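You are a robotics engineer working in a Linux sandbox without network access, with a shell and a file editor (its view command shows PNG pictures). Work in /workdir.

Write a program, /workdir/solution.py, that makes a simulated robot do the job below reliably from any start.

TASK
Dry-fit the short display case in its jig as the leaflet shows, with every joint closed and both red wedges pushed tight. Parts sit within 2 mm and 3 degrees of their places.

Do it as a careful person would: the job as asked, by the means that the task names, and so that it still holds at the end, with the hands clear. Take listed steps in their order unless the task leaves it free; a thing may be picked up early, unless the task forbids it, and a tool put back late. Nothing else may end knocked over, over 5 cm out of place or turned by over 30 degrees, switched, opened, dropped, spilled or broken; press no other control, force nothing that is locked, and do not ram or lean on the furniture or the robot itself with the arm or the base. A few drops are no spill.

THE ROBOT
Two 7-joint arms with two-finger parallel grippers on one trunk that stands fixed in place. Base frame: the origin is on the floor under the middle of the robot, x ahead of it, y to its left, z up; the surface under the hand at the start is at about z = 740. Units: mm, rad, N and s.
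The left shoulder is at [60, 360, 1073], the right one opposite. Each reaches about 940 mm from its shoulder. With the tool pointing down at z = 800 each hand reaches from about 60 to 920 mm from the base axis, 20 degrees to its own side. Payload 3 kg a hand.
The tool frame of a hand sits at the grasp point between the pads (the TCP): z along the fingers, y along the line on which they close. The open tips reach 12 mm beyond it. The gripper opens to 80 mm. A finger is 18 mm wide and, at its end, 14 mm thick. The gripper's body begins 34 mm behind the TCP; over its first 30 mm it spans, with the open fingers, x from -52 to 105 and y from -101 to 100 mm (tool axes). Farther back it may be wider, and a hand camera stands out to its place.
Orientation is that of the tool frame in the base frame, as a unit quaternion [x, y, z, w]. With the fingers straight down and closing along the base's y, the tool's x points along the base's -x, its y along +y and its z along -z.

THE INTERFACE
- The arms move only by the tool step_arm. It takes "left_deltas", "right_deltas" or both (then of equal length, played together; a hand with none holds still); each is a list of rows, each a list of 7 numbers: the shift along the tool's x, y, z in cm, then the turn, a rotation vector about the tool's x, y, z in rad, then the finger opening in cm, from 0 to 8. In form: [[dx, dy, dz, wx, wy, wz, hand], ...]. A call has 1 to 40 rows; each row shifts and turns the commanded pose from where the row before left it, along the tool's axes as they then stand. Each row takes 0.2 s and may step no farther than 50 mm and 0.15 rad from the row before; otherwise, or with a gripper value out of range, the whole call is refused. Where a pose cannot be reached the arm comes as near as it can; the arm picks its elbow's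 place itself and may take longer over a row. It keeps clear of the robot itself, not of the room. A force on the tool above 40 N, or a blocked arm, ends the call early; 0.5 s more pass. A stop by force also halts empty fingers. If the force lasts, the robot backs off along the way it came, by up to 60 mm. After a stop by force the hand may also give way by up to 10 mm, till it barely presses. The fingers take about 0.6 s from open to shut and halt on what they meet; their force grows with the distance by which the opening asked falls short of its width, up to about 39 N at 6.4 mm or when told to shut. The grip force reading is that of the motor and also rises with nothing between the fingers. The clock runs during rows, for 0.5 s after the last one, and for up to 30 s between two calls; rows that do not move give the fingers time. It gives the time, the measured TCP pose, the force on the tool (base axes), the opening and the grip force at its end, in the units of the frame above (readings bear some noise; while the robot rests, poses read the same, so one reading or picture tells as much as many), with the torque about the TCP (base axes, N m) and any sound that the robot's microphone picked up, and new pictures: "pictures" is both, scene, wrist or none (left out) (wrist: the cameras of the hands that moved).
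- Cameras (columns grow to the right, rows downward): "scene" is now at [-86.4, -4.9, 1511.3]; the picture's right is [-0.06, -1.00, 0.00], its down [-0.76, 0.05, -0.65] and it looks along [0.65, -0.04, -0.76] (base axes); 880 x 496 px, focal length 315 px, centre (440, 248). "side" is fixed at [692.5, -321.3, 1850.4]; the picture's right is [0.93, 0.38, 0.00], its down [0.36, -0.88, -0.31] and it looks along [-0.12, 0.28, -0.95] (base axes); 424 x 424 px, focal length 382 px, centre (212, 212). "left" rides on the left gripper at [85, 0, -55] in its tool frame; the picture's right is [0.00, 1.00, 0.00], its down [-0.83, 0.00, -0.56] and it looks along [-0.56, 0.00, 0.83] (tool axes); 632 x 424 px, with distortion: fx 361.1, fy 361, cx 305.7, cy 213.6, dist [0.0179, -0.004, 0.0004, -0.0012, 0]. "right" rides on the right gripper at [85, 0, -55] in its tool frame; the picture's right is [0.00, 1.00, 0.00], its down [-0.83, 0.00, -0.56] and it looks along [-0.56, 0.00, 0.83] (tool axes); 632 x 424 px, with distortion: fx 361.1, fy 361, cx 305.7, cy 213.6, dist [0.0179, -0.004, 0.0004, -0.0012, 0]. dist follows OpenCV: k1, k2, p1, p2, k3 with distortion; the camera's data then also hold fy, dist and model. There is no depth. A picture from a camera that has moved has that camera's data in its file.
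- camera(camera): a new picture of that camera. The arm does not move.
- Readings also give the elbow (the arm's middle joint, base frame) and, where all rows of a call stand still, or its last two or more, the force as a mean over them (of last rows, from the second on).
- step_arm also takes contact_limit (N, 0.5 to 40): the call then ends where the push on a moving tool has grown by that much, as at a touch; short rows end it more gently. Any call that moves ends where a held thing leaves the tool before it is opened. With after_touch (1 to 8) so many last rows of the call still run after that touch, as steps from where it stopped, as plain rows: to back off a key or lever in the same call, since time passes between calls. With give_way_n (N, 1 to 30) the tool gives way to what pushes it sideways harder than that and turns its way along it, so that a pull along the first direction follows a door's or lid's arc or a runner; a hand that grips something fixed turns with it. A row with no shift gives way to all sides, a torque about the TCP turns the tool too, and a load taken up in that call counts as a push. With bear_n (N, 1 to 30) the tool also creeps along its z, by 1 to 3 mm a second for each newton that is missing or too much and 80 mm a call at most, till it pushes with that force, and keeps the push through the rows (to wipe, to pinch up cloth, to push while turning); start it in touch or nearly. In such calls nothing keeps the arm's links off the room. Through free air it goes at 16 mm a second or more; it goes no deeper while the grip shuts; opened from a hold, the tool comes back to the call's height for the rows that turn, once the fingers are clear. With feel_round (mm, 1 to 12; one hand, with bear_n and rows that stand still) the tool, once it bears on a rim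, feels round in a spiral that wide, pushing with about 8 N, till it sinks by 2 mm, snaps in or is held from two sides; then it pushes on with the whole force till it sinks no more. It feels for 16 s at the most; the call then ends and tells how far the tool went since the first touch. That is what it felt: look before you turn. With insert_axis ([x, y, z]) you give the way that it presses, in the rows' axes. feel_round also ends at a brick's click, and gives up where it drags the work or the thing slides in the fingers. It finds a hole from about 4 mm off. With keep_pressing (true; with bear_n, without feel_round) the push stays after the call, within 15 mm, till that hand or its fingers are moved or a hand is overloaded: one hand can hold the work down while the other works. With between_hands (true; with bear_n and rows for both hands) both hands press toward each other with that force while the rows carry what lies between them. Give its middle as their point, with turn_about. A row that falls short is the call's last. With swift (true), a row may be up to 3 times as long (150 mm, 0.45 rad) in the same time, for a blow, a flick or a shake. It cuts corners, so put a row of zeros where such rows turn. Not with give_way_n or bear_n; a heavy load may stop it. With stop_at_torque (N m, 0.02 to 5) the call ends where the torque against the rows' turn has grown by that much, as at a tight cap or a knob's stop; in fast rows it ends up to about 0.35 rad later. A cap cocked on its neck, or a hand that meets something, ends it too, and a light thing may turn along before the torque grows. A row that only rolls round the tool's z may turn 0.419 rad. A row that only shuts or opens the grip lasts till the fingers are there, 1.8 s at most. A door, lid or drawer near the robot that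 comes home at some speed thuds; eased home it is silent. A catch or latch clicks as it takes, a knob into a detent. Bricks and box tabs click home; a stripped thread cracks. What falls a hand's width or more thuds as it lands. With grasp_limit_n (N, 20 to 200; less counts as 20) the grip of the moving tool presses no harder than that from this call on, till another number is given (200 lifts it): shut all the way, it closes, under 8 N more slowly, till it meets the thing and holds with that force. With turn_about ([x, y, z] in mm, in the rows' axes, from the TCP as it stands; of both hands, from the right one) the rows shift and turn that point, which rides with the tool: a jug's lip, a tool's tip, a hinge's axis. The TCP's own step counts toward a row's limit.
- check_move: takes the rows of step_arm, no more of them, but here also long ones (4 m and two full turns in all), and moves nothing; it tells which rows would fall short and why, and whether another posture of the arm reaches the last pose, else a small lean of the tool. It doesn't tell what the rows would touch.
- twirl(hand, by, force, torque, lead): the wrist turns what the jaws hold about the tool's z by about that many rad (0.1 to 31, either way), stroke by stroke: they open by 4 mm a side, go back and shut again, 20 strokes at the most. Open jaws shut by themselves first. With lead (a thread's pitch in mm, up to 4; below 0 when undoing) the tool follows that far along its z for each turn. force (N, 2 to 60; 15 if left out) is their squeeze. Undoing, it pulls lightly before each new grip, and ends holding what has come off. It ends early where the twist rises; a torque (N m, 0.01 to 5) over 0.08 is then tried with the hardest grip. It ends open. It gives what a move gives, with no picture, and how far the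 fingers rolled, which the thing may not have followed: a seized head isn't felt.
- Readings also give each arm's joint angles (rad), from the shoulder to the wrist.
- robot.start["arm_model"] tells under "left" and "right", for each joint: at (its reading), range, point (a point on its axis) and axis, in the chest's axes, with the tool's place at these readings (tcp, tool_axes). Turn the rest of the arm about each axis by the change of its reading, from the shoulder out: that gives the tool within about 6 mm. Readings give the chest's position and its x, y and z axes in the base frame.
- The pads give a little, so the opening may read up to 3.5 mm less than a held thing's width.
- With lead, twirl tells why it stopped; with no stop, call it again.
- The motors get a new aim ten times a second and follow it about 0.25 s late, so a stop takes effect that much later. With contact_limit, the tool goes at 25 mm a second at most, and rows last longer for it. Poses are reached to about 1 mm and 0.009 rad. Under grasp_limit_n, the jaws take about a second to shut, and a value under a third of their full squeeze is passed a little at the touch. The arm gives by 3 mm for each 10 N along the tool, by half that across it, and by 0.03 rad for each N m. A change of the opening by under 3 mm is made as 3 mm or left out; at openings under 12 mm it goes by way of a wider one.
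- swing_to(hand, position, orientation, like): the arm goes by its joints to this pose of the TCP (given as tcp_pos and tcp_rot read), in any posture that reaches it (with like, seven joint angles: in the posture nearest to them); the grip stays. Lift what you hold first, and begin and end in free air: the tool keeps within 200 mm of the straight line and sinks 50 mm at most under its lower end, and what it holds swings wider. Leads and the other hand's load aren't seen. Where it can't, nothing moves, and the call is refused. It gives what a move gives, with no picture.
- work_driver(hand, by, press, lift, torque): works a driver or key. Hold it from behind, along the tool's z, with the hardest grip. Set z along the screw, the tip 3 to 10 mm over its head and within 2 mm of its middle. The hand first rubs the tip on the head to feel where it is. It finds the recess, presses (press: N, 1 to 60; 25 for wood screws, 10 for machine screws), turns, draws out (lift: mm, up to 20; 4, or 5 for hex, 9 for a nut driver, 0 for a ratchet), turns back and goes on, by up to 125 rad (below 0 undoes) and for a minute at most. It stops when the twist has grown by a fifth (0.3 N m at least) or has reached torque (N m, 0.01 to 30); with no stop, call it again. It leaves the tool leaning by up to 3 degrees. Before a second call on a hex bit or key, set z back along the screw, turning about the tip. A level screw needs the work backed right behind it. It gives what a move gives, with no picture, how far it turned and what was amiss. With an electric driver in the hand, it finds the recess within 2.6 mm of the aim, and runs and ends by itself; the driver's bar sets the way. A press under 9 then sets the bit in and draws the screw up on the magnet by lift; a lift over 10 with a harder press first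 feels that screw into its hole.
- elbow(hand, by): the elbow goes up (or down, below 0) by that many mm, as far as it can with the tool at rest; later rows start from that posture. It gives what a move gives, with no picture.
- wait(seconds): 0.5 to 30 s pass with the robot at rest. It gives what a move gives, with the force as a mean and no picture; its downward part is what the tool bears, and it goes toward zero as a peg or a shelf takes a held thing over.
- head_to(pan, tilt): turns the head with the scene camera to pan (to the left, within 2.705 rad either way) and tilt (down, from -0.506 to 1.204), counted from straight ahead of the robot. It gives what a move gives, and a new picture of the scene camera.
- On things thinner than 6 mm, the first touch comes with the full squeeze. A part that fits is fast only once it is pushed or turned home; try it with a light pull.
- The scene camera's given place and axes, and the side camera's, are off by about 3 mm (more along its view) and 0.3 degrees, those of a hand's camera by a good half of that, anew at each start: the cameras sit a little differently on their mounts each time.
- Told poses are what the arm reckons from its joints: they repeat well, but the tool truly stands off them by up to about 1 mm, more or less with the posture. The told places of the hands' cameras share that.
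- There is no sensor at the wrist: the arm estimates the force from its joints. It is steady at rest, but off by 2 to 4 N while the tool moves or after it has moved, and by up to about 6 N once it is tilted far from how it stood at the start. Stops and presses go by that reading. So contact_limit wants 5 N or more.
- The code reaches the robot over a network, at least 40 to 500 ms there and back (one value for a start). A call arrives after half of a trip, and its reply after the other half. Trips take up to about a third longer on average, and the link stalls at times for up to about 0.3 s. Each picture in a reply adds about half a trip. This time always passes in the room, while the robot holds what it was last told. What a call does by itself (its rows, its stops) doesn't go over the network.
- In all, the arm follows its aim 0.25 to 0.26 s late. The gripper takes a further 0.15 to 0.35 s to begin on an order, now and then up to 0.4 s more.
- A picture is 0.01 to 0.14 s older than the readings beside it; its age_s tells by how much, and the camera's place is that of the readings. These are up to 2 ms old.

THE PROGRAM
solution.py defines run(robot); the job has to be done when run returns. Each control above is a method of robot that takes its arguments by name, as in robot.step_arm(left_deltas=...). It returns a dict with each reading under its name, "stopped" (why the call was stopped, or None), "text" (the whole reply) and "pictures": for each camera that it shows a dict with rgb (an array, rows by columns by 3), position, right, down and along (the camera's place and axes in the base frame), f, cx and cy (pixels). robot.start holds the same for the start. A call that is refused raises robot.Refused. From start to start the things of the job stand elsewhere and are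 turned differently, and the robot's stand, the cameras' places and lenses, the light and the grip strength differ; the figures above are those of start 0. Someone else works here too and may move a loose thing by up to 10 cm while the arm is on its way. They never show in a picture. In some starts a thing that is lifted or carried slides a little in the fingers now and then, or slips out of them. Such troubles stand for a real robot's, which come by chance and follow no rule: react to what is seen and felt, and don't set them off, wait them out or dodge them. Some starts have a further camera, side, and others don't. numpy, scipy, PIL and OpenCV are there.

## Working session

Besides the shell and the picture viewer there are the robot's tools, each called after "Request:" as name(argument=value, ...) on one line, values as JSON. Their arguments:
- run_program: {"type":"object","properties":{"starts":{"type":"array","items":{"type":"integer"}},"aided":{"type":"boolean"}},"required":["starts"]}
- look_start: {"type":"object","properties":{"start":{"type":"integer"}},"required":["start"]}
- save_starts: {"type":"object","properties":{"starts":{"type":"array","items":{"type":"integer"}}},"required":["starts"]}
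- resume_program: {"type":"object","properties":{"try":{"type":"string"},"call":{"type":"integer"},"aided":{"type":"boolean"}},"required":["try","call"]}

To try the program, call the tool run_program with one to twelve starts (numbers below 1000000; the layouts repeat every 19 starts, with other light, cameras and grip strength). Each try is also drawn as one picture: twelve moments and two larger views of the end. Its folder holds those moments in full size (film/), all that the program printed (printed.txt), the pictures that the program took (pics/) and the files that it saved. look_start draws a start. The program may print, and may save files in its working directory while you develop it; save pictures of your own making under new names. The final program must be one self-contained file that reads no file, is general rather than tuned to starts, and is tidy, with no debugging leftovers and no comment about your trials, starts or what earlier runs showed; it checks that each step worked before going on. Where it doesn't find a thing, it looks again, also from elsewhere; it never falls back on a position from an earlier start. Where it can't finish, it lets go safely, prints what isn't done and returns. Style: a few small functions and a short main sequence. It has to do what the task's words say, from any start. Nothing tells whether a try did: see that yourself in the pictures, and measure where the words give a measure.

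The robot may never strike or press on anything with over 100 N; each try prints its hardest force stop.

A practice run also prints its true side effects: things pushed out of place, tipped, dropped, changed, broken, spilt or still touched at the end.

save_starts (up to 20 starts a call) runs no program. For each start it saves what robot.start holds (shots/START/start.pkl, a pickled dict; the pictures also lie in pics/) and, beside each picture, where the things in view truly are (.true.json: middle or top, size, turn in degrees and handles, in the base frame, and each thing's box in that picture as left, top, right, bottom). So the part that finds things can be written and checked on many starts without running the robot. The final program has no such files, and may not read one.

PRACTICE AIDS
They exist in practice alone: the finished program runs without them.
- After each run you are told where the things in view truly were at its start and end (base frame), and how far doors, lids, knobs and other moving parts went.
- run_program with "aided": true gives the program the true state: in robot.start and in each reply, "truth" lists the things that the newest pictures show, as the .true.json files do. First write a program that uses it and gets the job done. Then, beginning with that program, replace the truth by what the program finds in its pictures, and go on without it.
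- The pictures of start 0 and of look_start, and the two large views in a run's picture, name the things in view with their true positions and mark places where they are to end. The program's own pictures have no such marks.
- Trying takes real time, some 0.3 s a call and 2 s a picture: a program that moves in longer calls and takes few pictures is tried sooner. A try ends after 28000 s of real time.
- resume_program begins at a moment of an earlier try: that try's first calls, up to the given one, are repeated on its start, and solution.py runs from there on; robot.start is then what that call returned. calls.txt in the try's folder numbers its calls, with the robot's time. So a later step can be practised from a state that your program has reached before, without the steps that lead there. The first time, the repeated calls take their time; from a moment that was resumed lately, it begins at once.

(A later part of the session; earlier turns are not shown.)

```bash
cd /workdir; cat src/f_bench.py
```

```text
# ---------------------------------------------------------------- the bench

CLEAR = TABLE + 76
CRUISE = 865.0
HELD, SLID = (0.6, 1, 0.5, 0.005, 0.003, 0.006), (4, 1, 4, 0.005, 0.06, 0.006)


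class Bench:
    """The two hands and all that is known of the things on the table."""

    def __init__(self, robot):
        self.hands = [Hand(robot, "left"), Hand(robot, "right")]
        self.busy = list(self.hands)
        self.jig = self.leaflet = self.palette = self.handled = None
        self.parts, self.racks, self.lost, self.done = [], [], {}, 0
        self.outlooks = cycle([(0, 0, 0), (30, -50, -40), (-30, 40, -40)])

    def bodies(self):
        return [self.jig, self.leaflet] + self.parts

    def obstacles(self):
        return self.bodies() + self.racks

    def loose(self, *kinds):
        return [part for part in self.parts if not part.fitted and part.kind in (kinds or GRIPS)]

    def fitted(self, *kinds):
        """The parts that are in the jig, in the order in which they came."""
        return [part for part in self.parts if part.fitted and part.kind in (kinds or GRIPS)]

    def at(self, *place, **turn):
        """A pose given in the jig's frame."""
        return self.jig.pose @ pose(*place, **turn)

    def in_jig(self, part):
        return inv(self.jig.pose) @ part.pose

    def place(self, part):
        return self.in_jig(part)[:2, 3]

    def frame_to_come(self):
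        return [Body("side", self.at(72, 0, 0, -QUARTER), True), Body("end", self.at(0, 152), True),
                Body("end", self.at(0, -152), True)]

    def area(self):
        """The outline of the bench top round the jig."""
        return apply(self.jig.pose, BENCH)

    def park(self, hand):
        hand.go(*self.way(hand, tool_pose(380, hand.side * 520, 1080)), step=48)
        if hand.wound():
            hand.unwind()

    def travel(self, hand, goal):
        """Bring the tool to a pose over the tops of the things, with the other hand out of the way."""
        for other in self.busy:
            if other is not hand:
                self.park(other)
        self.busy = [hand]
        if hand.wound() and not hand.load:
            self.park(hand)
        hand.go(*self.way(hand, goal))

    def way(self, hand, goal):
        """Poses that lead up, back from the leaflet, across and down again."""
        start, level, swing = inv(hand.drift) @ hand.aim, CRUISE, 150
        for part in self.parts:
            if part.hand is hand:
                corners = apply(part.pose, part.shape.solids)
                level = CLEAR + max(TIP, *[-(corners @ at[2, :3]).min() for at in (start, goal)])
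                swing = max(swing, norm(corners, axis=-1).max() + 10)
        high = [hand.drawn_in(raised(at, max(level - at[2, 3], 0))) for at in (start, goal)]
        if self.leaflet is None or norm(to_twist(inv(start) @ goal) * [1, 1, 0, 300, 300, 300]) < 60:
            return [*high, goal]
        limit = self.leaflet.pose[0, 3] - swing
        back = [pose(min(limit + max(at[2, 3] - CRUISE, 0) / 2 - at[0, 3], 0)) @ at for at in high]
        return [high[0], *back, high[1], goal]

    def photograph(self, hand, poses):
        views = []
        hand.drift, hand.opening = np.eye(4), 80.0
        for at in poses:
            self.travel(hand, hand.drawn_in(at))
            views.append(hand.look())
        return views

    def scan(self):
        """Pictures of the whole table, each time from other places."""
        views, shift = [], pose(*next(self.outlooks))
        for hand, lanes in zip(self.hands, ((100, 350, 600), (20, -190, -420))):
            taken = self.photograph(hand, [shift @ tool_pose(480, y, 1060, 0, 0.35) for y in lanes[::-1]]
                                    + [shift @ tool_pose(680, y, 1060, 0, 0.1) for y in lanes])
            hand.mount.grey = np.median(np.concatenate([view.image[view.free][::7] for view in taken]), 0)
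            views += taken
        return views

    def circle(self, place):
        """Pictures of a place from all round."""
        centre = pose(*place, TABLE + 180)
        hand = min(self.hands, key=lambda hand: norm(hand.shoulder[:2] - place))
        ahead = hand.bearing(centre) - hand.side * np.pi / 4
        poses = [hand.drawn_in(centre @ pose(yaw=ahead + turn) @ tool_pose(back, 0, 0, 0, pitch)) for turn, back, pitch in
                 ((-2.4, -45, 0), (-1.2, -45, 0), (0, -45, 0), (0, 45, 0.5), (1.2, -45, 0), (2.4, -45, 0))]
        return self.photograph(hand, [at for at in poses if room(80, at, [self.leaflet]) > 9 and abs(hand.roll(at)) < 2.8])

    def find_jig(self, views):
        """Find the jig and the leaflet, and set the cameras right on the jig; gives the views taken for it."""
        found = find(views, "jig", [])
        if not found:
            raise Trouble("the jig was not found")
        self.jig, close = found[0], []
        self.leaflet = find_leaflet(views, self.jig)
        for hand in self.hands[::-1]:
            close += self.photograph(hand, [self.jig.pose @ tool_pose(*place) for place in (
                (-10, 0, 210, -hand.side * QUARTER, 0.35), (-70, 0, 150, 0, 0), (-10, 0, 210, 0, 0.55))])
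        calibrate(views + close, self.jig)
        return close

    def seek(self, views, kind):
        """Search for one more part of a kind, most of all where one was lost, and look at it from all round."""
        areas = [(NEAR_RIGHT, FAR_LEFT)] + ([self.lost[kind] + [[-150], [150]]] if kind in self.lost else [])
        middle = hunt(views, kind, self.obstacles(), self.palette, areas)[0]
        log("  seek", kind, middle[:2, 3])
        part = find_fallen(views + self.circle(middle[:2, 3]), kind, self.obstacles(), self.palette, middle)
        if part is None:
            raise Trouble(f"one {kind} was not found")
        self.parts.append(part)

    def confirm(self, views, part):
        """Find a part again about where it was, or else count it as lost."""
        trial, near = Body(part.kind, None), clearest(views, part, 4)
        others = [body for body in self.bodies() if body is not part]
        score = best_fit(near, trial, [part.pose], others)
        if score < 0.8:
            trial.pose = part.pose
            score = track(near, trial, others, LEVEL, (4, 4, 0, 0, 0, 0.05))
        moved = norm(trial.solids() - part.solids(), axis=-1).max()
        if score < 0.75 or moved > 2: log("  still there?", part.kind, part.fitted, show(part.pose), round(score, 2), round(moved, 1))
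        trusted = part.fitted or (moved < 3 and part is not self.handled)
        if score < (0.6 if trusted else 0.8) or moved > (25 if part.fitted else 15):
            self.parts.remove(part)
            self.lost[part.kind] = part.pose[:2, 3]
        elif moved > 3:
            part.pose = trial.pose

    def complete(self, views):
        """Search for the parts that are missing."""
        for kind in GRIPS:
            while len(self.loose(kind) + self.fitted(kind)) < LOOKS[kind].count:
                self.seek(views, kind)

    def survey(self):
        """Find all the loose parts, and make sure of the one that was fitted last."""
        views = self.scan()
        if self.jig is None:
            views += self.find_jig(views)
            for kind in GRIPS:
                self.parts += find(views, kind, self.bodies())
            self.racks = [rack_under(self.loose(kind)) for kind in REVERSIBLE if self.loose(kind)]
            self.palette = palette_of(views, self.obstacles())
        else:
            for part in self.loose():
                self.confirm(views, part)
        self.complete(views)
        for part in self.fitted()[-1:]:
            self.confirm(views + self.overlook(self.busy[0], [part]), part)
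            self.complete(views)
        self.handled, self.done = None, min(self.done, max(len(self.fitted()) - 1, 0))

    def anchor(self, hand, parts=()):
        """Look at the jig to take out the arm's drift and to measure these parts in it; gives the view."""
        view = hand.look()
        self.measure([view], parts)
        hand.drift = view.told @ inv(view.pose)
        log("anchor", tw(inv(view.told) @ view.pose))
        return view

    def measure(self, views, parts):
        slack = {**{part: SEATED for part in parts}, **{view: spread(0.5, 0.5, 0.0008, 0.0008) for view in views}}
        fit(views, [self.jig] + self.fitted(), self.bodies(), slack, (7, 5, 4, 3, 2, 2))
        for part in parts:
            score = track(views, part, self.bodies(), SEATED, (4, 2, 2 * (part.kind == "divider"), 0, 0, 0.04))
            log("  measured", part.kind, show(self.in_jig(part)), round(score, 2))
            if score < 0.45:
                raise Trouble(f"the {part.kind} is not where it was put")

    def overlook(self, hand, parts):
        """Two pictures of these parts in the jig."""
        y = np.mean([self.place(part)[1] for part in parts]).clip(-100, 100)
        return self.photograph(hand, [self.jig.pose @ tool_pose(10, y + shift, 200, 0, 0.45) for shift in (-55, 55)])

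    def inspect(self, parts):
        """Measure where these fitted parts are now."""
        self.measure(self.overlook(self.busy[0], parts), parts)


# ---------------------------------------------------------------- handling parts

def upended(slack, way):
    """A spread that is meant for an upright part, for one that is held in this way."""
    return np.array(slack)[[0, 2, 1, 3, 5, 4] if way.face % 2 else slice(None)]


def sight(bench, grasp):
    """Look at a loose part from above its grasp; gives the tool's pose for that grasp."""
    part, was = grasp.part, grasp.part.pose
    views = bench.photograph(grasp.hand, [raised(was @ grasp.way.pick @ pose(20), 105)])
    score = track(views, part, bench.bodies(), upended(LEVEL, grasp.way), (4, 0, 0, 0, 0, 0))
    log("sight", describe(grasp), show(part.pose), round(score, 2), "moved", tw(inv(was) @ part.pose))
    if score < 0.6:
        raise Trouble(f"the {part.kind} is no longer where it was")
    return part.pose @ grasp.way.pick


def take(hand, part, way, at, outward):
    """Come to a grasp from 60 mm outward of it and grip; gives the part's pose in the hand."""
    hand.go(pose(*60 * outward) @ at, step=10)
    if not hand.move(at, step=5, rest=1, contact_limit=8):
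        raise Trouble(f"the fingers met something on their way to the {part.kind}")
    hand.grip(0)
    log("  gripped", hand.width, hand.force, tw(inv(at) @ hand.told))
    if not hand.holding(way.width):
        hand.grip(way.opening)
        raise Trouble(f"the {part.kind} was not between the fingers")
    hand.load = way.width
    return from_twist(to_twist(inv(hand.told) @ at) * [1, 0, 1, 0, 1, 0]) @ inv(way.hold)


def pick(bench, grasp):
    """Grip a part and lift it."""
    hand, part, way = grasp[:3]
    bench.handled = part
    at, outward = sight(bench, grasp), (part.pose @ sole(part.kind, way.face))[:3, 2]
    hand.opening = way.opening
    hand.go(hand.drawn_in(pose(*90 * outward) @ at), step=10)
    part.pose, part.hand, part.way = take(hand, part, way, at, outward), hand, way
    hand.go(raised(at, 25), step=8)


def held_at(part):
    return part.hand.where() @ part.pose


def carry(bench, part, goal):
    """Bring a held part over a pose, and measure there how it sits in the hand."""
    lowest = apply(goal, part.shape.solids)[..., 2].min()
    bench.travel(part.hand, raised(goal, CLEAR - lowest) @ inv(part.pose))


def gauge(view, part):
    """Measure how a part sits in the hand; where it is not well found as it was, it may have slid."""
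    was = part.pose
    score = best_fit([view], part, [pose(0, y) @ was for y in (0, -1.2, 1.2)], [], upended(HELD, part.way))
    log("  gauge", round(score, 2), tw(part.pose @ inv(was)), show(part.pose))
    if score < 0.88:
        kept = part.pose
        slides = [pose(x, 0, z, pitch=pitch) @ was for x, z, pitch in product((-4, 0, 4), (-4, 0, 4), (-0.1, 0, 0.1))]
        if best_fit([view], part, slides, [], upended(SLID, part.way)) < score + 0.12:
            part.pose = kept
        log("  slid?", round(support(matches([view], part, [part])), 2), tw(part.pose @ inv(was)))


def lead(part, *goals, **options):
    """Move a held part through these poses; gives how far it ends from the last, in the base's axes."""
    ok = part.hand.move(*[goal @ inv(part.pose) for goal in goals], rest=1, **options)
    log("  lead", ok, (held_at(part) - goals[-1])[:3, 3], tw(inv(goals[-1]) @ held_at(part)).split(" ", 3)[3], part.hand.force)
    return (held_at(part) - goals[-1])[:3, 3]


def steer(part, *goals):
    """Slide a held part through poses, aiming sideways by as much as friction has held it back so far."""
    lag = 0
    for goal in goals:
        error = lead(part, pose(y=lag) @ goal, step=1.5, contact_limit=15)[1] + lag
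        lag = np.clip(lag - 0.7 * error, -2, 2)


def lower(part, at):
    """Lower a held part toward this pose till it touches; gives how much too high it then is."""
    lead(part, raised(at, 4), step=5, contact_limit=8)
    for depth in (2.5, 5, 7.5):
        held_back = lead(part, raised(at, -depth), step=1.5, contact_limit=12)[2]
        if held_back > 1.2:
            break
    return held_back - depth


def set_down(part, at):
    """Stand a held part at this pose, and correct its height in the hand by that touch."""
    for _ in range(3):
        high = lower(part, at)
        part.pose = inv(part.hand.where()) @ raised(held_at(part), -np.clip(high, -3.5, 3.5))
        if abs(high) < 1.5:
            return
        log("  set down high", round(high, 2))
        lead(part, raised(at, 12), step=5)
        gauge(part.hand.look(), part)
    raise Trouble(f"the {part.kind} did not come down where it should")


def let_go(bench, part, fitted=True):
    hand = part.hand
    part.pose, part.hand, part.fitted = held_at(part), None, fitted
    bench.parts.append(bench.parts.pop(bench.parts.index(part)))
    hand.grip(round(part.way.width + 8))
    hand.go(raised(hand.where(), 35), step=10)


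def put_aside(bench, part, at):
    log('put aside', part.kind, show(at))
    carry(bench, part, at)
    gauge(part.hand.look(), part)
    lower(part, at)
    let_go(bench, part, False)


def stow(bench, part):
    """Stand a held part on the nearest free place of the table from which it is easily had again."""
    hand, way = part.hand, part.way
    others = [body for body in bench.obstacles() if body is not part]
    ways = [way for way in rescue_holds(part.kind, way.face) if half_taken(part.kind, way)] if way.face else holds(part.kind)
    clear = (at for at in spots(Body(part.kind, held_at(part)), way.face, others, bench.area())
             if strain(hand, at @ way.hold, 20) < 30 and gap(gripper(round(way.width + 8)), at @ way.hold, others) > 3)
    places = list(islice(clear, 150))
    if not places:
        raise Trouble(f"there is no room for the {part.kind}")
    easy = min(map(price, ways)) + 25
    put_aside(bench, part, next((at for at in places if plan(bench.hands, [Body(part.kind, at)], ways, None, others, easy)),
                                places[0]))


def hand_over(bench, part):
    """Pass a part to the other hand, which takes it a quarter turn nearer to upright; the hands meet in a V."""
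    giver, way = part.hand, taking_way(part.kind, part.way)
    taker = next(hand for hand in bench.hands if hand is not giver)
    given, taken = part.way.hold[:3, 2], way.hold[:3, 2]
    up, left = (vector / norm(vector) for vector in (-given - taken, giver.side * (taken - given)))
    at = pose(min(600, bench.leaflet.pose[0, 3] - 170), 0, 890)
    at[:3, :3] = np.cross(left, up), left, up
    bench.travel(giver, at @ pose(*-part.shape.middle) @ inv(part.pose))
    taker.drift, taker.opening, grasp = np.eye(4), 80.0, held_at(part) @ way.hold
    bench.busy = [giver, taker]
    taker.go(grasp @ pose(z=-170), grasp @ pose(15, z=-100))
    seen = Body(part.kind, None)
    sags = [giver.where() @ pose(pitch=pitch) @ part.pose for pitch in (0, -0.05, 0.05, -0.1, 0.1, -0.17, 0.17, -0.25, 0.25)]
    score = best_fit([taker.look()], seen, sags, [], spread(2, 2, 0.03, 0.03))
    log("  offered", round(score, 2), tw(inv(giver.where()) @ seen.pose @ inv(part.pose)))
    grasp, taker.opening = seen.pose @ way.hold if score > 0.5 else grasp, round(way.width + 22)
    taker.go(grasp @ pose(z=-90), step=10)
    held = take(taker, part, way, grasp, -grasp[:3, 2])
    giver.grip(round(part.way.width + 18))
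    part.pose, part.hand, part.way = held, taker, way
    giver.go(giver.where() @ pose(z=-60), giver.where() @ pose(z=-150), step=15)


def drag(bench, part, ways):
    """Press on a part that cannot be gripped, draw it to where it can, and see where it has got to."""
    bench.handled = part
    hand, at, shift = dragging(bench.hands, part, ways, bench.obstacles(), bench.area())
    log("drag", part.kind, hand.name, show(part.pose), shift, show(at @ DOWN))
    hand.drift, hand.opening = np.eye(4), 0.0
    bench.travel(hand, hand.drawn_in(raised(at, 70)))
    hand.go(raised(at, 10), step=10)
    hand.move(raised(at, -3.5), pose(*shift) @ raised(at, -3.5), step=2, contact_limit=20)
    log("  dragged", (hand.where() - at)[:3, 3], hand.force)
    part.pose = pose(*(hand.where() - at)[:2, 3]) @ part.pose
    hand.go(hand.drawn_in(raised(hand.where(), 60)), step=10)
    views = bench.circle(apply(part.pose, part.shape.middle)[:2])
    bench.confirm(views, part)
    bench.complete(views)


def rescue(bench, part):
    """Take a stray part and stand it upright on the table; if need be, only lay it where there is more room."""
    ways = [way for face in range(4) if uprightness(part, face) > 0.55 for way in rescue_holds(part.kind, face)]
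    righting = [way for way in ways if way.face == 0 or half_taken(part.kind, way)]
    grasp = (plan(bench.hands, [part], righting, None, bench.obstacles(), 100)
             or plan(bench.hands, [part], ways, None, bench.obstacles()))
    if grasp is None:
        return drag(bench, part, ways)
    log("rescue", part.kind, "face", grasp.way.face, half_taken(part.kind, grasp.way))
    pick(bench, grasp)
    while part.way.face and half_taken(part.kind, part.way):
        hand_over(bench, part)
    stow(bench, part)


def first_side(bench, goal):
    """Of the two sides, the one to take first so that the other can still be had later."""
    def dearness(order):
        first, second = order
        later = [body for body in bench.obstacles() if body is not first and body.kind != "end"] + bench.frame_to_come()
        return (price(plan(bench.hands, [first], holds("side"), goal, bench.obstacles()))
                + 1.5 * price(plan(bench.hands, [second], holds("side"), bench.at(-97, 0, 0, QUARTER), later)))

    return min(permutations(bench.loose("side")), key=dearness)[0]


def strays(bench):
    """The loose parts that have fallen over or lie on the jig or on other parts, the highest first."""
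    def astray(part):
        others = [body for body in bench.bodies() if body is not part and body is not bench.leaflet]
        return uprightness(part) < 0.997 or (part.pose[2, 3] > TABLE + 3 and gap(part.shape, part.pose, others) < 2)

    return sorted(filter(astray, bench.loose()), key=lambda part: -apply(part.pose, part.shape.middle)[2])


def choose(bench, kind, goal):
    """A grasp that brings a loose part to this pose; None if something had to be moved first."""
    astray = strays(bench)
    parts = astray[:1] or bench.loose(kind)
    if kind == "side" and len(parts) == 2:
        parts = [first_side(bench, goal)]
    usable = len(astray) < 2 and parts[0].kind == kind and uprightness(parts[0]) > 0.9
    grasp = plan(bench.hands, parts, holds(kind), goal, bench.obstacles()) if usable else None
    if price(grasp) < DEAR:
        return grasp
    move = None if astray else rearrangement(bench.hands, parts, goal, bench.obstacles() + bench.frame_to_come(), bench.area())
    if price(move) < price(grasp):
        log("relocate", describe(move), "to", show(move.goal))
        pick(bench, move)
        put_aside(bench, move.part, move.goal)
    elif astray or grasp is None:
        rescue(bench, parts[0])
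    else:
        return grasp


def fetch(bench, kind, goal):
    """Pick up a loose part that can be brought to this pose, and hold it over that."""
    for _ in range(8):
        grasp = choose(bench, kind, goal)
        if grasp:
            pick(bench, grasp)
            carry(bench, grasp.part, goal)
            gauge(bench.anchor(grasp.hand), grasp.part)
            return grasp.part
    raise Trouble(f"no {kind} can be brought to its place")


def free_hands(bench):
    """Lift the hands, and stand what one of them still holds on the table."""
    for part in [part for part in bench.parts if part.hand and not part.hand.load]:
        part.pose, part.hand = held_at(part), None
    for hand in sorted(bench.busy, key=lambda hand: bool(hand.load)):
        if not hand.load:
            hand.go(hand.drawn_in(raised(hand.where() @ pose(z=-30), max(CRUISE - hand.where()[2, 3], 0))), step=15)
    for part in [part for part in bench.parts if part.hand]:
        stow(bench, part)
```

```bash
cd /workdir; cat src/g_steps.py src/x_dev.py src/x_drag.py; cat tmp/ed.py tmp/fake.py tmp/dev.py tmp/g.sh
```

```text
# ---------------------------------------------------------------- the leaflet's steps

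FORWARD, LEFTWARD = 0, 1
WEDGE_BLOCKS = 110, -90
PRESSED = -1.2
TRIES = 8

# For each kind and axis: the tool's pose as it meets the part, from the part's place, and the fingers' opening.
TOUCHES = {
    ("side", FORWARD): (tool_pose(-17.5, 0, 40), 0), ("side", LEFTWARD): (tool_pose(-4.6, -181.2, 28), 0),
    ("end", FORWARD): (tool_pose(-89.5, 0, 40), 0), ("end", LEFTWARD): (tool_pose(0, 32, 29), 80),
    ("board", FORWARD): (tool_pose(-78.6, -6, 20.6), 0), ("board", LEFTWARD): (tool_pose(0, -38, 20.6), 0),
    ("wedge", FORWARD): (tool_pose(-24.6, 0, 24, -0.137), 0), ("wedge", LEFTWARD): (tool_pose(2.5, -54, 22), 0),
}


def push(bench, part, axis, target, force):
    """Push a part in the jig along an axis, till it is at the target or resists with this force; tells which."""
    def tool(along):
        return bench.at(*np.where(np.arange(2) == axis, along, place)) @ touch

    touch, opening = TOUCHES[part.kind, axis]
    place, flat = bench.place(part), [part] * (part.kind in ("board", "wedge"))
    hand = min(bench.hands, key=lambda hand: strain(hand, tool(target), 10) + 30 * (hand not in bench.busy))
    hand.opening = float(opening)
    bench.travel(hand, raised(tool(place[axis] - 3.5), 75))
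    bench.anchor(hand, flat)
    place = bench.place(part)
    start = tool(place[axis] - 3.5)
    hand.go(raised(start, 55 - touch[2, 3] / 2))
    if not hand.move(start, step=5, rest=1, contact_limit=8):
        raise Trouble(f"the fingers met something beside the {part.kind}")
    slowly = target - 4 - force / 1.2
    free = slowly < place[axis] or hand.move(tool(slowly), step=3.5, contact_limit=8)
    free = hand.move(tool(target), step=1, rest=1, contact_limit=force) and free
    reached = (inv(bench.jig.pose) @ hand.where() @ inv(touch))[axis, 3]
    log("  push", part.kind, axis, free, round(place[axis], 2), "->", round(reached, 2), "of", round(target, 2), hand.force, hand.name)
    hand.go(tool(reached - 4), raised(tool(reached - 4), 75), step=12)
    if flat:
        part.pose = tool(max(reached, place[axis])) @ inv(tool(place[axis])) @ part.pose
        bench.anchor(hand, flat)
    return not free or target - reached > force / 8


def close(bench, part, x, y):
    """Push a part of the frame on till it is no longer short of this place."""
    for _ in range(4):
        short = (x, y) - bench.place(part)
        if short.max() < 1.2:
            return
        push(bench, part, short.argmax(), (x, y)[short.argmax()] + 5, 18)
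        bench.inspect(bench.fitted("side", "end"))
    raise Trouble(f"a joint of the {part.kind} does not close")


def lay_far_side(bench):
    """It is laid a little to the right, which leaves the left end some play at the fence."""
    start = bench.at(69.5, -3, 0, -QUARTER)
    part = fetch(bench, "side", start)
    set_down(part, start)
    steer(part, *[bench.at(x, -2.2, -0.3, -QUARTER) for x in (71, 74)])
    let_go(bench, part)


def seat_far_side(bench, side):
    bench.inspect([side])
    close(bench, side, 72.3, -8)


def behind(part, at):
    """How far each tip of a held part is short of where it would be at this pose."""
    tips = np.outer([1, -1], part.shape.high * [1, 0, 0])
    return (apply(at, tips) - apply(held_at(part), tips))[:, 0]


def slide_in(part, place):
    """Slide a held part into a joint: past the edge of the shoulder with some play, and then along the shoulder.

    place gives the part's pose from how far it is short of home and from its play at the shoulder.
    """
    for play, snug in ((1.5, -0.5), (2.2, 0.2), (1.5, -1.2), (0.8, 0.8)):
        steer(part, *[place(short, play) for short in (21, 19.5, 18, 13.5)])
        lead(part, place(13.5, snug), place(-2.5, snug), step=1.2, contact_limit=24)
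        log("  slide_in", play, snug, behind(part, place(0, 0)))
        if behind(part, place(0, 0)).max() < 2.2:
            return
    lead(part, place(22, 0.8), step=2, contact_limit=20)
    raise Trouble(f"the {part.kind} does not go into its joint")


def lay_left_end(bench):
    line = bench.place(bench.fitted("side")[0])[1] + 152
    start = bench.at(-27, 150.5, 0)
    part = fetch(bench, "end", start)
    set_down(part, start)
    slide_in(part, lambda short, play: bench.at(0.5 - short, min(line + play, 152.8), PRESSED))
    let_go(bench, part)


def seat_left_end(bench, end):
    side = bench.fitted("side")[0]
    push(bench, side, LEFTWARD, 4, 12)
    bench.inspect([side, end])
    close(bench, end, 0.3, 152.3)
    close(bench, side, 72, 0.4)


def board_line(bench, number):
    return bench.place(bench.fitted("side")[0])[1] + 119.1 - 47.75 * number


def lay_board(bench):
    """The first board is laid a finger's room from the end, the others beside the one before."""
    number = len(bench.fitted("board"))
    y = board_line(bench, number)
    start = bench.at(-18, y - 1.5, 6) if number else bench.at(-13, y - 33, 6)
    part = fetch(bench, "board", start)
    start = start @ pose(-64 - inv(part.pose)[0, 3])
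    set_down(part, start)
    if number:
        steer(part, *[start @ pose(x, 1.5, -0.3) for x in (0.5, 1)])
    let_go(bench, part)


def seat_board(bench, board):
    line = board_line(bench, len(bench.fitted("board")) - 1)
    for _ in range(5):
        x, y = bench.place(board)
        if y < line - 1:
            push(bench, board, LEFTWARD, line + 0.8, 6)
        elif x < -0.3:
            push(bench, board, FORWARD, 3.5, 8)
        else:
            return
    raise Trouble("a board does not go into the groove")


def lay_right_end(bench):
    line = bench.place(bench.fitted("side")[0])[1] - 152
    start = bench.at(-27, line - 2.5, 0, np.pi)
    part = fetch(bench, "end", start)
    set_down(part, start)
    slide_in(part, lambda short, play: bench.at(0.5 - short, line - play, PRESSED, np.pi))
    let_go(bench, part)


def seat_right_end(bench, end):
    bench.inspect(bench.fitted("end", "side"))
    close(bench, bench.fitted("end")[0], 0.3, 151)
    close(bench, end, 0.3, -153.5)


def lay_near_side(bench):
    """It goes askew onto the right end first, whose tip then follows it, and after that onto the left end."""
    def place(left_short, right_short, y):
        return bench.at(-71.5 - (left_short + right_short) / 2, y, PRESSED, QUARTER + (left_short - right_short) / 304)

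    tips = [apply(bench.in_jig(end), np.array([[-76, 0, 0], [76, 0, 0]])) for end in bench.fitted("end")]
    left, right = [tip[tip[:, 0].argmin(), 1] for tip in tips]
    start = raised(place(30, 23, right + 152.5), -PRESSED)
    part = fetch(bench, "side", start)
    set_down(part, start)
    for y in right + 152 + np.array([0.5, 1.1, -0.1, 0.8, 0.2, -0.7, 1.7]):
        steer(part, place(28, 21, y), place(26.5, 19.5, y), place(25, 18, y), place(19, 8, y))
        log("  peck", round(left, 2), round(right, 2), round(y, 2), behind(part, place(0, 0, y)))
        if behind(part, place(0, 0, y))[1] < 11:
            slide_in(part, lambda short, play: place(short, min(short, 8), left - 152 - play))
            return let_go(bench, part)
        lead(part, place(28, 21, y), step=2, contact_limit=20)
    raise Trouble("the near side does not go onto the right end")


def seat_near_side(bench, side):
    end = bench.fitted("end")[1]
    push(bench, end, LEFTWARD, -143, 20)
    bench.inspect(bench.fitted("end", "side"))
    close(bench, side, -72, 0)
    close(bench, end, -0.3, -151.3)


def wedge_line(bench):
    return bench.place(bench.fitted("side")[1])[0] - 28.9


def lay_wedge(bench):
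    """The first wedge is laid between the blocks, a finger's room from the case; the second beyond the case's end."""
    start = bench.at(*((wedge_line(bench) - 1.5, -176) if bench.fitted("wedge") else (-136, 20)), 0, -QUARTER)
    part = fetch(bench, "wedge", start)
    set_down(part, start)
    let_go(bench, part)


def seat_wedge(bench, wedge, force=20):
    block = WEDGE_BLOCKS[bench.fitted("wedge").index(wedge)]
    if bench.place(wedge)[0] < wedge_line(bench) - 5:
        push(bench, wedge, FORWARD, wedge_line(bench) + 1, 6)
    if not push(bench, wedge, LEFTWARD, block + 16, force) or bench.place(wedge)[1] < block + 3:
        raise Trouble("a wedge is not tight")
    wedge.tight = bench.place(wedge)[1]


def lay_divider(bench):
    """A divider is tilted so that one lower edge finds the housings, and is righted against their wall."""
    def tilted(angle, x, y, z):
        return rim @ pose(x, y, z, roll=-angle) @ pose(0, -2.87)

    slot = HOUSINGS[len(bench.fitted("divider"))]
    far, near = [apply(side.pose, np.array([side.pose[1, 0] * -slot, -4.8, 52])) for side in bench.fitted("side")]
    rim = pose(*(far + near)[:2] / 2, bench.jig.pose[2, 3] + 52, np.arctan2(*(far - near)[1::-1]))
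    part = fetch(bench, "divider", raised(rim, -40))
    for x in (0, 0.7, -0.7):
        part.hand.go(raised(tilted(0.2, x, 0, 0), 10) @ inv(part.pose), step=10)
        set_down(part, tilted(0.2, x, 0, -0.6))
        lead(part, tilted(0.2, x, 3.6, -4), step=1.5, contact_limit=20)
        if lead(part, tilted(0.1, x, 3.4, -6), tilted(0, x, 3, -8), step=1.5, contact_limit=20)[2] < 3:
            if lead(part, raised(rim, -36), step=4, contact_limit=15)[2] < 4:
                lead(part, raised(rim, -43), step=1.5, contact_limit=15)
                return let_go(bench, part)
        log("  divider retry")
        lead(part, raised(held_at(part), 10 + (rim - held_at(part))[2, 3]), step=4)
        gauge(part.hand.look(), part)
    raise Trouble("a divider does not go into its housings")


def seat_divider(bench, divider):
    """Where a divider looks high, the fingers feel for its top; a wedge that has worked loose is pushed again."""
    bench.inspect(bench.fitted("side", "wedge") + [divider])
    if bench.in_jig(divider)[2, 3] > 13.4:
        hand, top = bench.busy[0], bench.at(0, bench.place(divider)[1], 52 + TIP) @ DOWN
        hand.opening = 0.0
        bench.travel(hand, raised(top, 30))
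        hand.move(raised(top, -3), step=1.5, rest=1, contact_limit=15)
        log("  felt", round((hand.where() - top)[2, 3], 2))
        if (hand.where() - top)[2, 3] > 1.4:
            raise Trouble("a divider is not down in its housings")
    for wedge in bench.fitted("wedge"):
        if bench.place(wedge)[1] < wedge.tight - 2.5:
            seat_wedge(bench, wedge)


def verify(bench):
    """Try the wedges once more, and measure the finished case."""
    for wedge in bench.fitted("wedge"):
        seat_wedge(bench, wedge, 11)
    bench.inspect(bench.fitted("side", "end", "wedge", "divider"))
    for part, place in zip(bench.fitted("side") + bench.fitted("end"), ((72.5, 0.6), (-71.5, 0.6), (0.6, 152.5), (0.6, -151.4))):
        close(bench, part, *place)


Step = namedtuple("Step", "name lay seat")
STEPS = ([Step("the far side", lay_far_side, seat_far_side), Step("the left end", lay_left_end, seat_left_end)]
         + [Step("the boards", lay_board, seat_board)] * 6
         + [Step("the right end", lay_right_end, seat_right_end), Step("the near side", lay_near_side, seat_near_side)]
         + [Step("the wedges", lay_wedge, seat_wedge)] * 2 + [Step("the dividers", lay_divider, seat_divider)] * 7)


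def assemble(bench):
    """Look at the table, and go on with the leaflet from where the work stands."""
    bench.survey()
    for step in STEPS[bench.done:]:
        log("==", bench.done, step.name, "t =", max(hand.reply["t"] for hand in bench.hands))
        if len(bench.fitted()) == bench.done:
            step.lay(bench)
        step.seat(bench, bench.fitted()[-1])
        bench.done += 1
    verify(bench)


def withdraw(bench):
    """End with the hands empty and clear of the work."""
    with suppress(Trouble):
        free_hands(bench)
        for hand in bench.busy:
            bench.park(hand)


def run(robot):
    bench, troubles, finished = Bench(robot), Counter(), False
    while not finished and max(troubles.values(), default=0) < TRIES:
        try:
            if troubles:
                free_hands(bench)
            assemble(bench)
            finished = True
        except Trouble as trouble:
            log("TROUBLE", trouble, [(p.kind, show(held_at(p)), p.hand.width) for p in bench.parts if p.hand])
            print(f"Trouble: {trouble}.")
            troubles[len(bench.fitted())] += 1
    withdraw(bench)
    if not finished:
        log("GAVE UP")
        print("Not done:", ", ".join(dict.fromkeys(step.name for step in STEPS[bench.done:])) or "closing the joints")
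    else: log("ALL DONE")

import os, pickle, time
np.set_printoptions(precision=2, suppress=True, linewidth=170)
def show(p): return f'({p[0,3]:.2f},{p[1,3]:.2f},{p[2,3]:.2f} yaw {np.degrees(yaw_of(p)):.2f} tilt {np.degrees(p[2,0]):.2f},{np.degrees(p[2,1]):.2f})'
def tw(m): return '[' + ' '.join(f'{v:.2f}' for v in to_twist(m) * [1, 1, 1, 57.3, 57.3, 57.3]) + ']'
CALLS = [0]
def log(*a):
    with open('log.txt', 'a') as f: print(f'c{CALLS[0]}', *a, file=f)

def describe(g):
    h = inv(sole(g.part.kind, g.way.face)) @ g.way.hold; r = to_twist(g.way.pick @ inv(g.way.hold))[3:] * 57.3 * (g.part.kind not in REVERSIBLE)
    return f'{g.part.kind} {g.hand.name} {g.cost:.0f} (f{g.way.face} x{h[0,3]:.0f} z{h[2,3]:.0f} p{np.degrees(np.arcsin(min(1, np.hypot(h[0,2], h[1,2])))):.0f} t{r[0]:.0f} o{g.way.opening} yaw {np.degrees(yaw_of(g.part.pose @ g.way.pick)):.0f})'

class Counting:
    def __init__(self, robot): self._r = robot; self.start = robot.start; self.Refused = robot.Refused
    def __getattr__(self, name):
        def call(**k):
            CALLS[0] += 1
            return getattr(self._r, name)(**k)
        return call

LOOKS_TAKEN = []
_look = Hand.look
def look(self):
    view = _look(self)
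    LOOKS_TAKEN.append(dict(call=CALLS[0], hand=self.name, place=self.told[:3, 3].copy(), opening=self.width, pose=view.pose.copy(),
                            bodies=[(b.kind, b.pose, b.fitted, b.hand and b.hand.name) for b in THE[0].bodies() if b], mount=(self.mount.told, self.mount.pose, self.mount.grey)))
    pickle.dump(LOOKS_TAKEN, open('looks.pkl', 'wb'))
    return view
Hand.look = look
THE = [None]

DROPS = {}
RANDOM = np.random.default_rng()
_carry = carry
def carry(bench, part, goal):
    if DROPS.get(part.kind, 0) >= RANDOM.uniform() and goal[2, 3] > TABLE + 10 and abs((inv(bench.jig.pose) @ goal)[0, 3]) < 140:
        DROPS[part.kind] *= DECAY
        hand, lowest = part.hand, apply(goal, part.shape.solids)[..., 2].min()
        legs = [hand.aim] + bench.way(hand, raised(goal, CLEAR - lowest) @ inv(part.pose))
        poses = [at for a, b in zip(legs, legs[1:]) for at in hand.path(a, b, 35)]
        poses += poses[-1:] * 4
        n = RANDOM.integers(len(poses))
        rows = [hand.row(at) for at in poses[:n + 4]]
        for row in rows[n:]: row[6] = min(8, part.way.width / 10 + 0.5)
        rows += [[0] * 6 + [rows[-1][6]]] * 3
        for first in range(0, len(rows), 40):
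            hand.read(hand.robot.step_arm(**{hand.name + "_deltas": rows[first:first + 40]}))
        hand.load = None
        raise Trouble('dropped on purpose')
    _carry(bench, part, goal)

DECAY = 0.0
_run = run
def run(robot):
    _run(Counting(robot))
_init = Bench.__init__
def init(self, robot):
    _init(self, robot); THE[0] = self
Bench.__init__ = init

def assemble(bench):
    bench.survey()
    far = [w for w in bench.loose("wedge") if w.pose[0, 3] > 890]
    if far:
        drag(bench, far[0], rescue_holds("wedge", 0)); log("now", [show(w.pose) for w in bench.loose("wedge")])
        return
    kind = "board" if RANDOM.uniform() < 0.6 else "divider"
    grasp = plan(bench.hands, bench.loose(kind), holds(kind), None, bench.obstacles())
    pick(bench, grasp); part = grasp.part; hand = grasp.hand
    side = 1 if kind == "board" else -1
    goal = bench.at(-30, side * RANDOM.uniform(200, 235), 62, RANDOM.uniform(-.2, .2), 0, 0.5 * (kind == "divider"))
    if abs(yaw_of(goal @ inv(part.pose))) > 2: goal = goal @ pose(yaw=np.pi)
    carry(bench, part, goal)
    hand.grip(60); part.pose, part.hand = held_at(part), None
    bench.handled = part
    bench.survey()
    part = bench.parts[-1]
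    for _ in range(2):
        log("EXP", part.kind, show(part.pose))
        ways = [way for face in range(4) if uprightness(part, face) > 0.55 for way in rescue_holds(part.kind, face)]
        drag(bench, part, ways)
        part = part if part in bench.parts else bench.parts[-1]
        log("now", show(part.pose))
TRIES = 1
class F:
    def __init__(self,n): self.p='/workdir/src/'+n+'.py'; self.s=open(self.p).read()
    def sub(self,a,b):
        assert self.s.count(a)==1,(self.p,a,self.s.count(a)); self.s=self.s.replace(a,b); return self.save()
    def between(self,a,b,new):
        i=self.s.index(a); j=self.s.index(b,i) if b else len(self.s); self.s=self.s[:i]+new+self.s[j:]; return self.save()
    def save(self): open(self.p,'w').write(self.s); return self
exec(open('/workdir/tmp/dev.py').read()); exec(open('/workdir/tmp/cases.py').read())
for f in ('f_bench','g_steps'): exec(compile(open(f'/workdir/src/{f}.py').read(),f,'exec'))
s=open('/workdir/src/x_dev.py').read(); exec(s[s.index('def describe'):s.index('class Counting')])
class R:
    def __init__(self,s): self.start=pickle.load(open(f'/workdir/shots/{s%19}/start.pkl','rb'))
def bench_at(run,call=None):
    b=Bench(R(int(run.split('start')[1]))); L=looks(run); B=seen(run,call or list(L)[-1])[1]
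    b.jig,b.leaflet,b.parts=B[0],B[1],B[2:]; b.racks=first_survey(run)[2]
    return b
import sys,json,glob,pickle,time,numpy as np,cv2
from PIL import Image
np.set_printoptions(precision=2,suppress=True,linewidth=170)
import os
for f in ('a_shapes','b_vision','c_find','c_hunt','d_hand','e_plan'):
    if os.path.exists(f'/workdir/src/{f}.py'): exec(compile(open(f'/workdir/src/{f}.py').read(),f,'exec'))
def loadpic(f):
    c=json.load(open(f.replace('.png','.json')))
    for k in ('position','right','down','along','dist'):
        if k in c: c[k]=np.array(c[k],float)
    c['rgb']=np.asarray(Image.open(f).convert('RGB')); return c
KIND={'grooved cherry side':('side',0),'cherry end piece':('end',-90),'red wedge':('wedge',0),'walnut back board':('board',90),'short maple divider':('divider',90)}
def truth(s):
    T=json.load(open(f'/workdir/shots/{s%19}/pics/000_scene.true.json'))['things']
    return [Body(KIND[t['name']][0],pose(*t['centre'][:2],t['foot_top_z'][0],np.radians(t['yaw']+KIND[t['name']][1]))) for t in T]
OFF={'left':np.array([.1,.6,-.65]),'right':np.array([0,1.05,.6])}
def oldview(f,m,opening):
    c=loadpic(f); n=m.told.copy(); n[:3,3]=85,0,-55
    return View(c,m,opening,(camera_pose(c)@inv(n))[:3,3]-OFF['left' if 'left' in f else 'right'])
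def loadviews(run,s,n=9):
    d=pickle.load(open(f'/workdir/shots/{s}/start.pkl','rb')); out={}
    for h in('left','right'):
        T=from_twist(np.r_[d[h+'_tcp_pos'],Rotation.from_quat(d[h+'_tcp_rot']).as_rotvec()])
        m=Mount(inv(T)@camera_pose(d['pictures'][h]))
        out[h]=[oldview(f,m,80.1) for f in sorted(glob.glob(f'{run}/pics/*_{h}.png'))[1:1+n]]
    return out
def draw(view,bodies,sc=2,gamma=.75):
    im=cv2.resize(((view.image.clip(0,255)/255)**gamma*255).astype('uint8'),None,fx=sc,fy=sc,interpolation=cv2.INTER_CUBIC)
    for b in bodies:
        seen=view.visible(b,bodies)
        for p in view.project(apply(view.placed(b),b.shape.points[seen])): cv2.circle(im,tuple(int(v) for v in ((p+.5)*sc-.5).round()),1 if sc>=2 else 0,(0,255,255),-1)
    return im[::-1,::-1]
def sheet(ims,cols,out='/workdir/tmp/a.png'):
    ims=list(ims)
    while len(ims)%cols: ims.append(np.zeros_like(ims[0]))
    Image.fromarray(np.vstack([np.hstack(ims[i:i+cols]) for i in range(0,len(ims),cols)])).save(out)
STARTS=[1,2,3,5,6,7,9,12,14,15,16,17]
def survey_views(s,n=6):
    V=loadviews(f'/workdir/runs/006_start{s}',s,n)
    for h in V: V[h][0].mount.grey=np.median(np.concatenate([v.image[v.free][::7] for v in V[h][:6]]),0)
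    return V
def show(p): return f'({p[0,3]:.2f},{p[1,3]:.2f},{p[2,3]:.2f} yaw {np.degrees(yaw_of(p)):.2f} tilt {np.degrees(p[2,0]):.2f},{np.degrees(p[2,1]):.2f})'
def state(run,k):
    S=pickle.load(open(f'/workdir/runs/{run}/state{k}.pkl','rb')); M={}
    for n,h in zip(('left','right'),S['hands']):
        M[n]=Mount(h['mt']); M[n].pose=h['mp']; M[n].grey=h['grey']
    B=[Body('jig',S['jig']),Body('leaflet',S['leaflet'])]
    for kind,at,f in S['parts']: B.append(Body(kind,at)); B[-1].fitted=f
    return M,B
def pics(run): return sorted(f for f in glob.glob(f'/workdir/runs/{run}/pics/*.png') if 'left' in f or 'right' in f)
def viewof(f,M,opening=80): return oldview(f,M['left' if 'left' in f else 'right'],opening)
def tw(m): return '[' + ' '.join(f'{v:.2f}' for v in to_twist(m) * [1, 1, 1, 57.3, 57.3, 57.3]) + ']'
def log(*a): print(*a)

@lru_cache(None)
def looks(run):
    L=pickle.load(open(f'/workdir/runs/{run}/looks.pkl','rb'))
    P=sorted((f for f in pics(run) if not os.path.basename(f).startswith('000')),key=lambda f:int(os.path.basename(f).split('_')[0]))
    assert len(P)==len(L) and all(l['hand'] in p for l,p in zip(L,P)),(len(P),len(L))
    return {l['call']:(l,p) for l,p in zip(L,P)}
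def seen(run,call):
    l,p=looks(run)[call]; m=Mount(l['mount'][0]); m.pose,m.grey=l['mount'][1:]
    v=View(loadpic(p),m,l['opening'],l['place']); v.pose=l['pose']; B=[]
    for kind,at,f,h in l['bodies']:
        b=Body(kind,at); b.fitted=f; b.hand=h; B.append(b)
    return v,B
#!/bin/bash
# g.sh run [from-call] [lines]
awk -v c=${2:-0} '{n=substr($1,2)+0} n>=c' runs/$1/log.txt | grep "TROUBLE\|fallen\|rescue\|drag\|still\|offered\|put aside\|relocate\|STOP\|unw\|sight\|==" | grep -v "force on the tool changed" | cut -c1-${4:-165} | head -${3:-40}
```

```bash
cd /workdir; cat tmp/ik.py | head -60; tail -25 runs/028_start63/log.txt | cut -c1-260; echo; tail -14 runs/028_start65/log.txt | cut -c1-260; ls runs/028_start63 | head; tail -3 runs/028_start63/calls.txt | cut -c1-400
```

```text
exec(open('/workdir/tmp/dev.py').read())
from scipy.optimize import least_squares
D0=pickle.load(open('/workdir/shots/0/start.pkl','rb'))
def fk(h,q):
    m=D0['arm_model'][h]; T=np.eye(4)
    for a,p,ax,v in zip(m['at'],m['point'],m['axis'],q):
        T=T@pose(*p)@from_twist(np.r_[0,0,0,np.array(ax)*(v-a)])@pose(*-np.array(p))
    E=pose(*m['tcp']); E[:3,:3]=np.array(m['tool_axes']).T
    return pose(*D0['chest position'])@T@E
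def ik(h,T,q0,w=0.02):
    r=np.array(D0['arm_model'][h]['range'])
    f=lambda q:np.r_[to_twist(inv(T)@fk(h,q))*[.05,.05,.05,10,10,10],w*(q-q0)]
    s=least_squares(f,np.clip(q0,r[:,0]+.01,r[:,1]-.01),bounds=(r[:,0],r[:,1])); return s.x,norm(s.fun[:6])
c1008   gripped 23.6 [ 0.3  1.3 -0.2] [0.49 0.21 -0.12 -0.21 0.03 0.03]
c1009 put aside wedge (788.05,-188.34,761.79 yaw 105.93 tilt -4.01,-57.16)
c1011   gauge 1.0 [-0.44 -0.08 0.19 0.06 -0.04 0.02] (-1.13,-12.04,7.50 yaw -90.82 tilt 3.95,57.16)
c1012   lead True [ 0.12 -0.11 -0.23] 0.17 0.19 -0.21] [-0.1  0.8 -1.1]
c1013   lead True [0.63 0.33 3.67] 0.12 -0.27 -0.32] [-0.9  0.8  5.6]
c1015 rescue wedge face 1 -1
c1017 sight wedge right 72 (f1 x-33 z30 p26 t6 o36 yaw 16) (790.13,-187.55,762.56 yaw 104.38 tilt -3.68,-57.18) 0.83 moved [1.55 0.31 0.04 -0.02 -0.27 -0.01]
c1021   gripped 23.6 [0.4 2.9 1. ] [-0.53 -0.21 0.12 -0.05 0.09 -0.28]
c1025   offered 0.76 [1.51 0.75 2.42 1.60 -3.93 -0.23]
c1029   gripped 41.2 [ 2.6 -1.4 -0.7] [0.96 -0.32 0.09 0.07 -0.03 0.05]
c1031 put aside wedge (503.63,-151.89,740.00 yaw -177.07 tilt 0.00,0.00)
c1033   STOP left hand out of reach, approached as far as the arm can: row 24 (row 24: joint 1, 2 at its end (1 is at the s [-0.1 -1.9  0.2] [ 493.5 -126.2  848.5]
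c1033 TROUBLE the left arm stopped on its way: out of reach [('wedge', '(526.00,-135.17,833.07 yaw 160.68 tilt -0.00,-6.81)', 41.2)]
c1033 put aside wedge (499.56,-160.04,740.00 yaw -169.35 tilt 0.00,0.00)
c1034   STOP left hand out of reach, approached as far as the arm can: row 3 (row 3: joint 1, 2 at its end (1 is at the sho [ 0.1 -1.9  0.3] [ 493.7 -126.1  848.6]
c1034 TROUBLE the left arm stopped on its way: out of reach [('wedge', '(526.20,-135.08,833.18 yaw 160.66 tilt -0.03,-6.82)', 41.2)]
c1034 put aside wedge (499.77,-159.95,740.00 yaw -169.37 tilt 0.00,0.00)
c1035   STOP left hand out of reach, approached as far as the arm can: row 3 (row 3: joint 1, 2 at its end (1 is at the sho [ 0.  -1.8  0.5] [ 493.7 -126.1  848.6]
c1035 TROUBLE the left arm stopped on its way: out of reach [('wedge', '(526.20,-135.08,833.18 yaw 160.66 tilt -0.03,-6.82)', 41.2)]
c1035 put aside wedge (499.77,-159.95,740.00 yaw -169.37 tilt 0.00,0.00)
c1036   STOP left hand out of reach, approached as far as the arm can: row 3 (row 3: joint 1, 2 at its end (1 is at the sho [ 0.1 -2.   0.4] [ 493.7 -126.1  848.6]
c1036 TROUBLE the left arm stopped on its way: out of reach [('wedge', '(526.20,-135.08,833.18 yaw 160.66 tilt -0.03,-6.82)', 41.2)]
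c1036 put aside wedge (499.77,-159.95,740.00 yaw -169.37 tilt 0.00,0.00)
c1037   STOP left hand out of reach, approached as far as the arm can: row 3 (row 3: joint 1, 2 at its end (1 is at the sho [ 0.1 -1.9  0.3] [ 493.7 -126.1  848.6]
c1037 GAVE UP

c402 drag board left (397.26,328.52,739.55 yaw -179.22 tilt -0.26,-0.11) [-16.    -0.22   0.  ] (397.18,328.49,757.25 yaw -89.23 tilt -0.11,0.26)
c405   dragged [-13.98  -0.59   0.25] [ 6.  -0.9 15.4]
c407   STOP left hand out of reach, approached as far as the arm can: row 1 (row 1: the arm would meet the robot's body; s [-0.1 -0.2 -0.3] [382.5 328.2 817.1]
c407 TROUBLE the left arm stopped on its way: out of reach []
c408   STOP left hand out of reach, approached as far as the arm can: row 1 (row 1: the arm would meet the robot's body; s [ 0.1 -0.2 -0.3] [382.5 328.2 817.1]
c408 TROUBLE the left arm stopped on its way: out of reach []
c409   STOP left hand out of reach, approached as far as the arm can: row 1 (row 1: the arm would meet the robot's body; s [ 0.  -0.2 -0.4] [382.5 328.2 817.1]
c409 TROUBLE the left arm stopped on its way: out of reach []
c410   STOP left hand out of reach, approached as far as the arm can: row 1 (row 1: the arm would meet the robot's body; s [-0.1 -0.2 -0.3] [382.5 328.2 817.1]
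c410 TROUBLE the left arm stopped on its way: out of reach []
c411   STOP left hand out of reach, approached as far as the arm can: row 1 (row 1: the arm would meet the robot's body; s [ 0.  -0.1 -0.3] [382.5 328.2 817.1]
c411 TROUBLE the left arm stopped on its way: out of reach []
c412   STOP left hand out of reach, approached as far as the arm can: row 1 (row 1: the arm would meet the robot's body; s [-0.1 -0.1 -0.4] [382.5 328.2 817.1]
c412 GAVE UP
calls.txt
film
film.png
log.txt
looks.pkl
pics
printed.txt
solution.py
1035 2957.3 s step_arm
1036 2966.6 s step_arm
1037 2976.9 s step_arm
```

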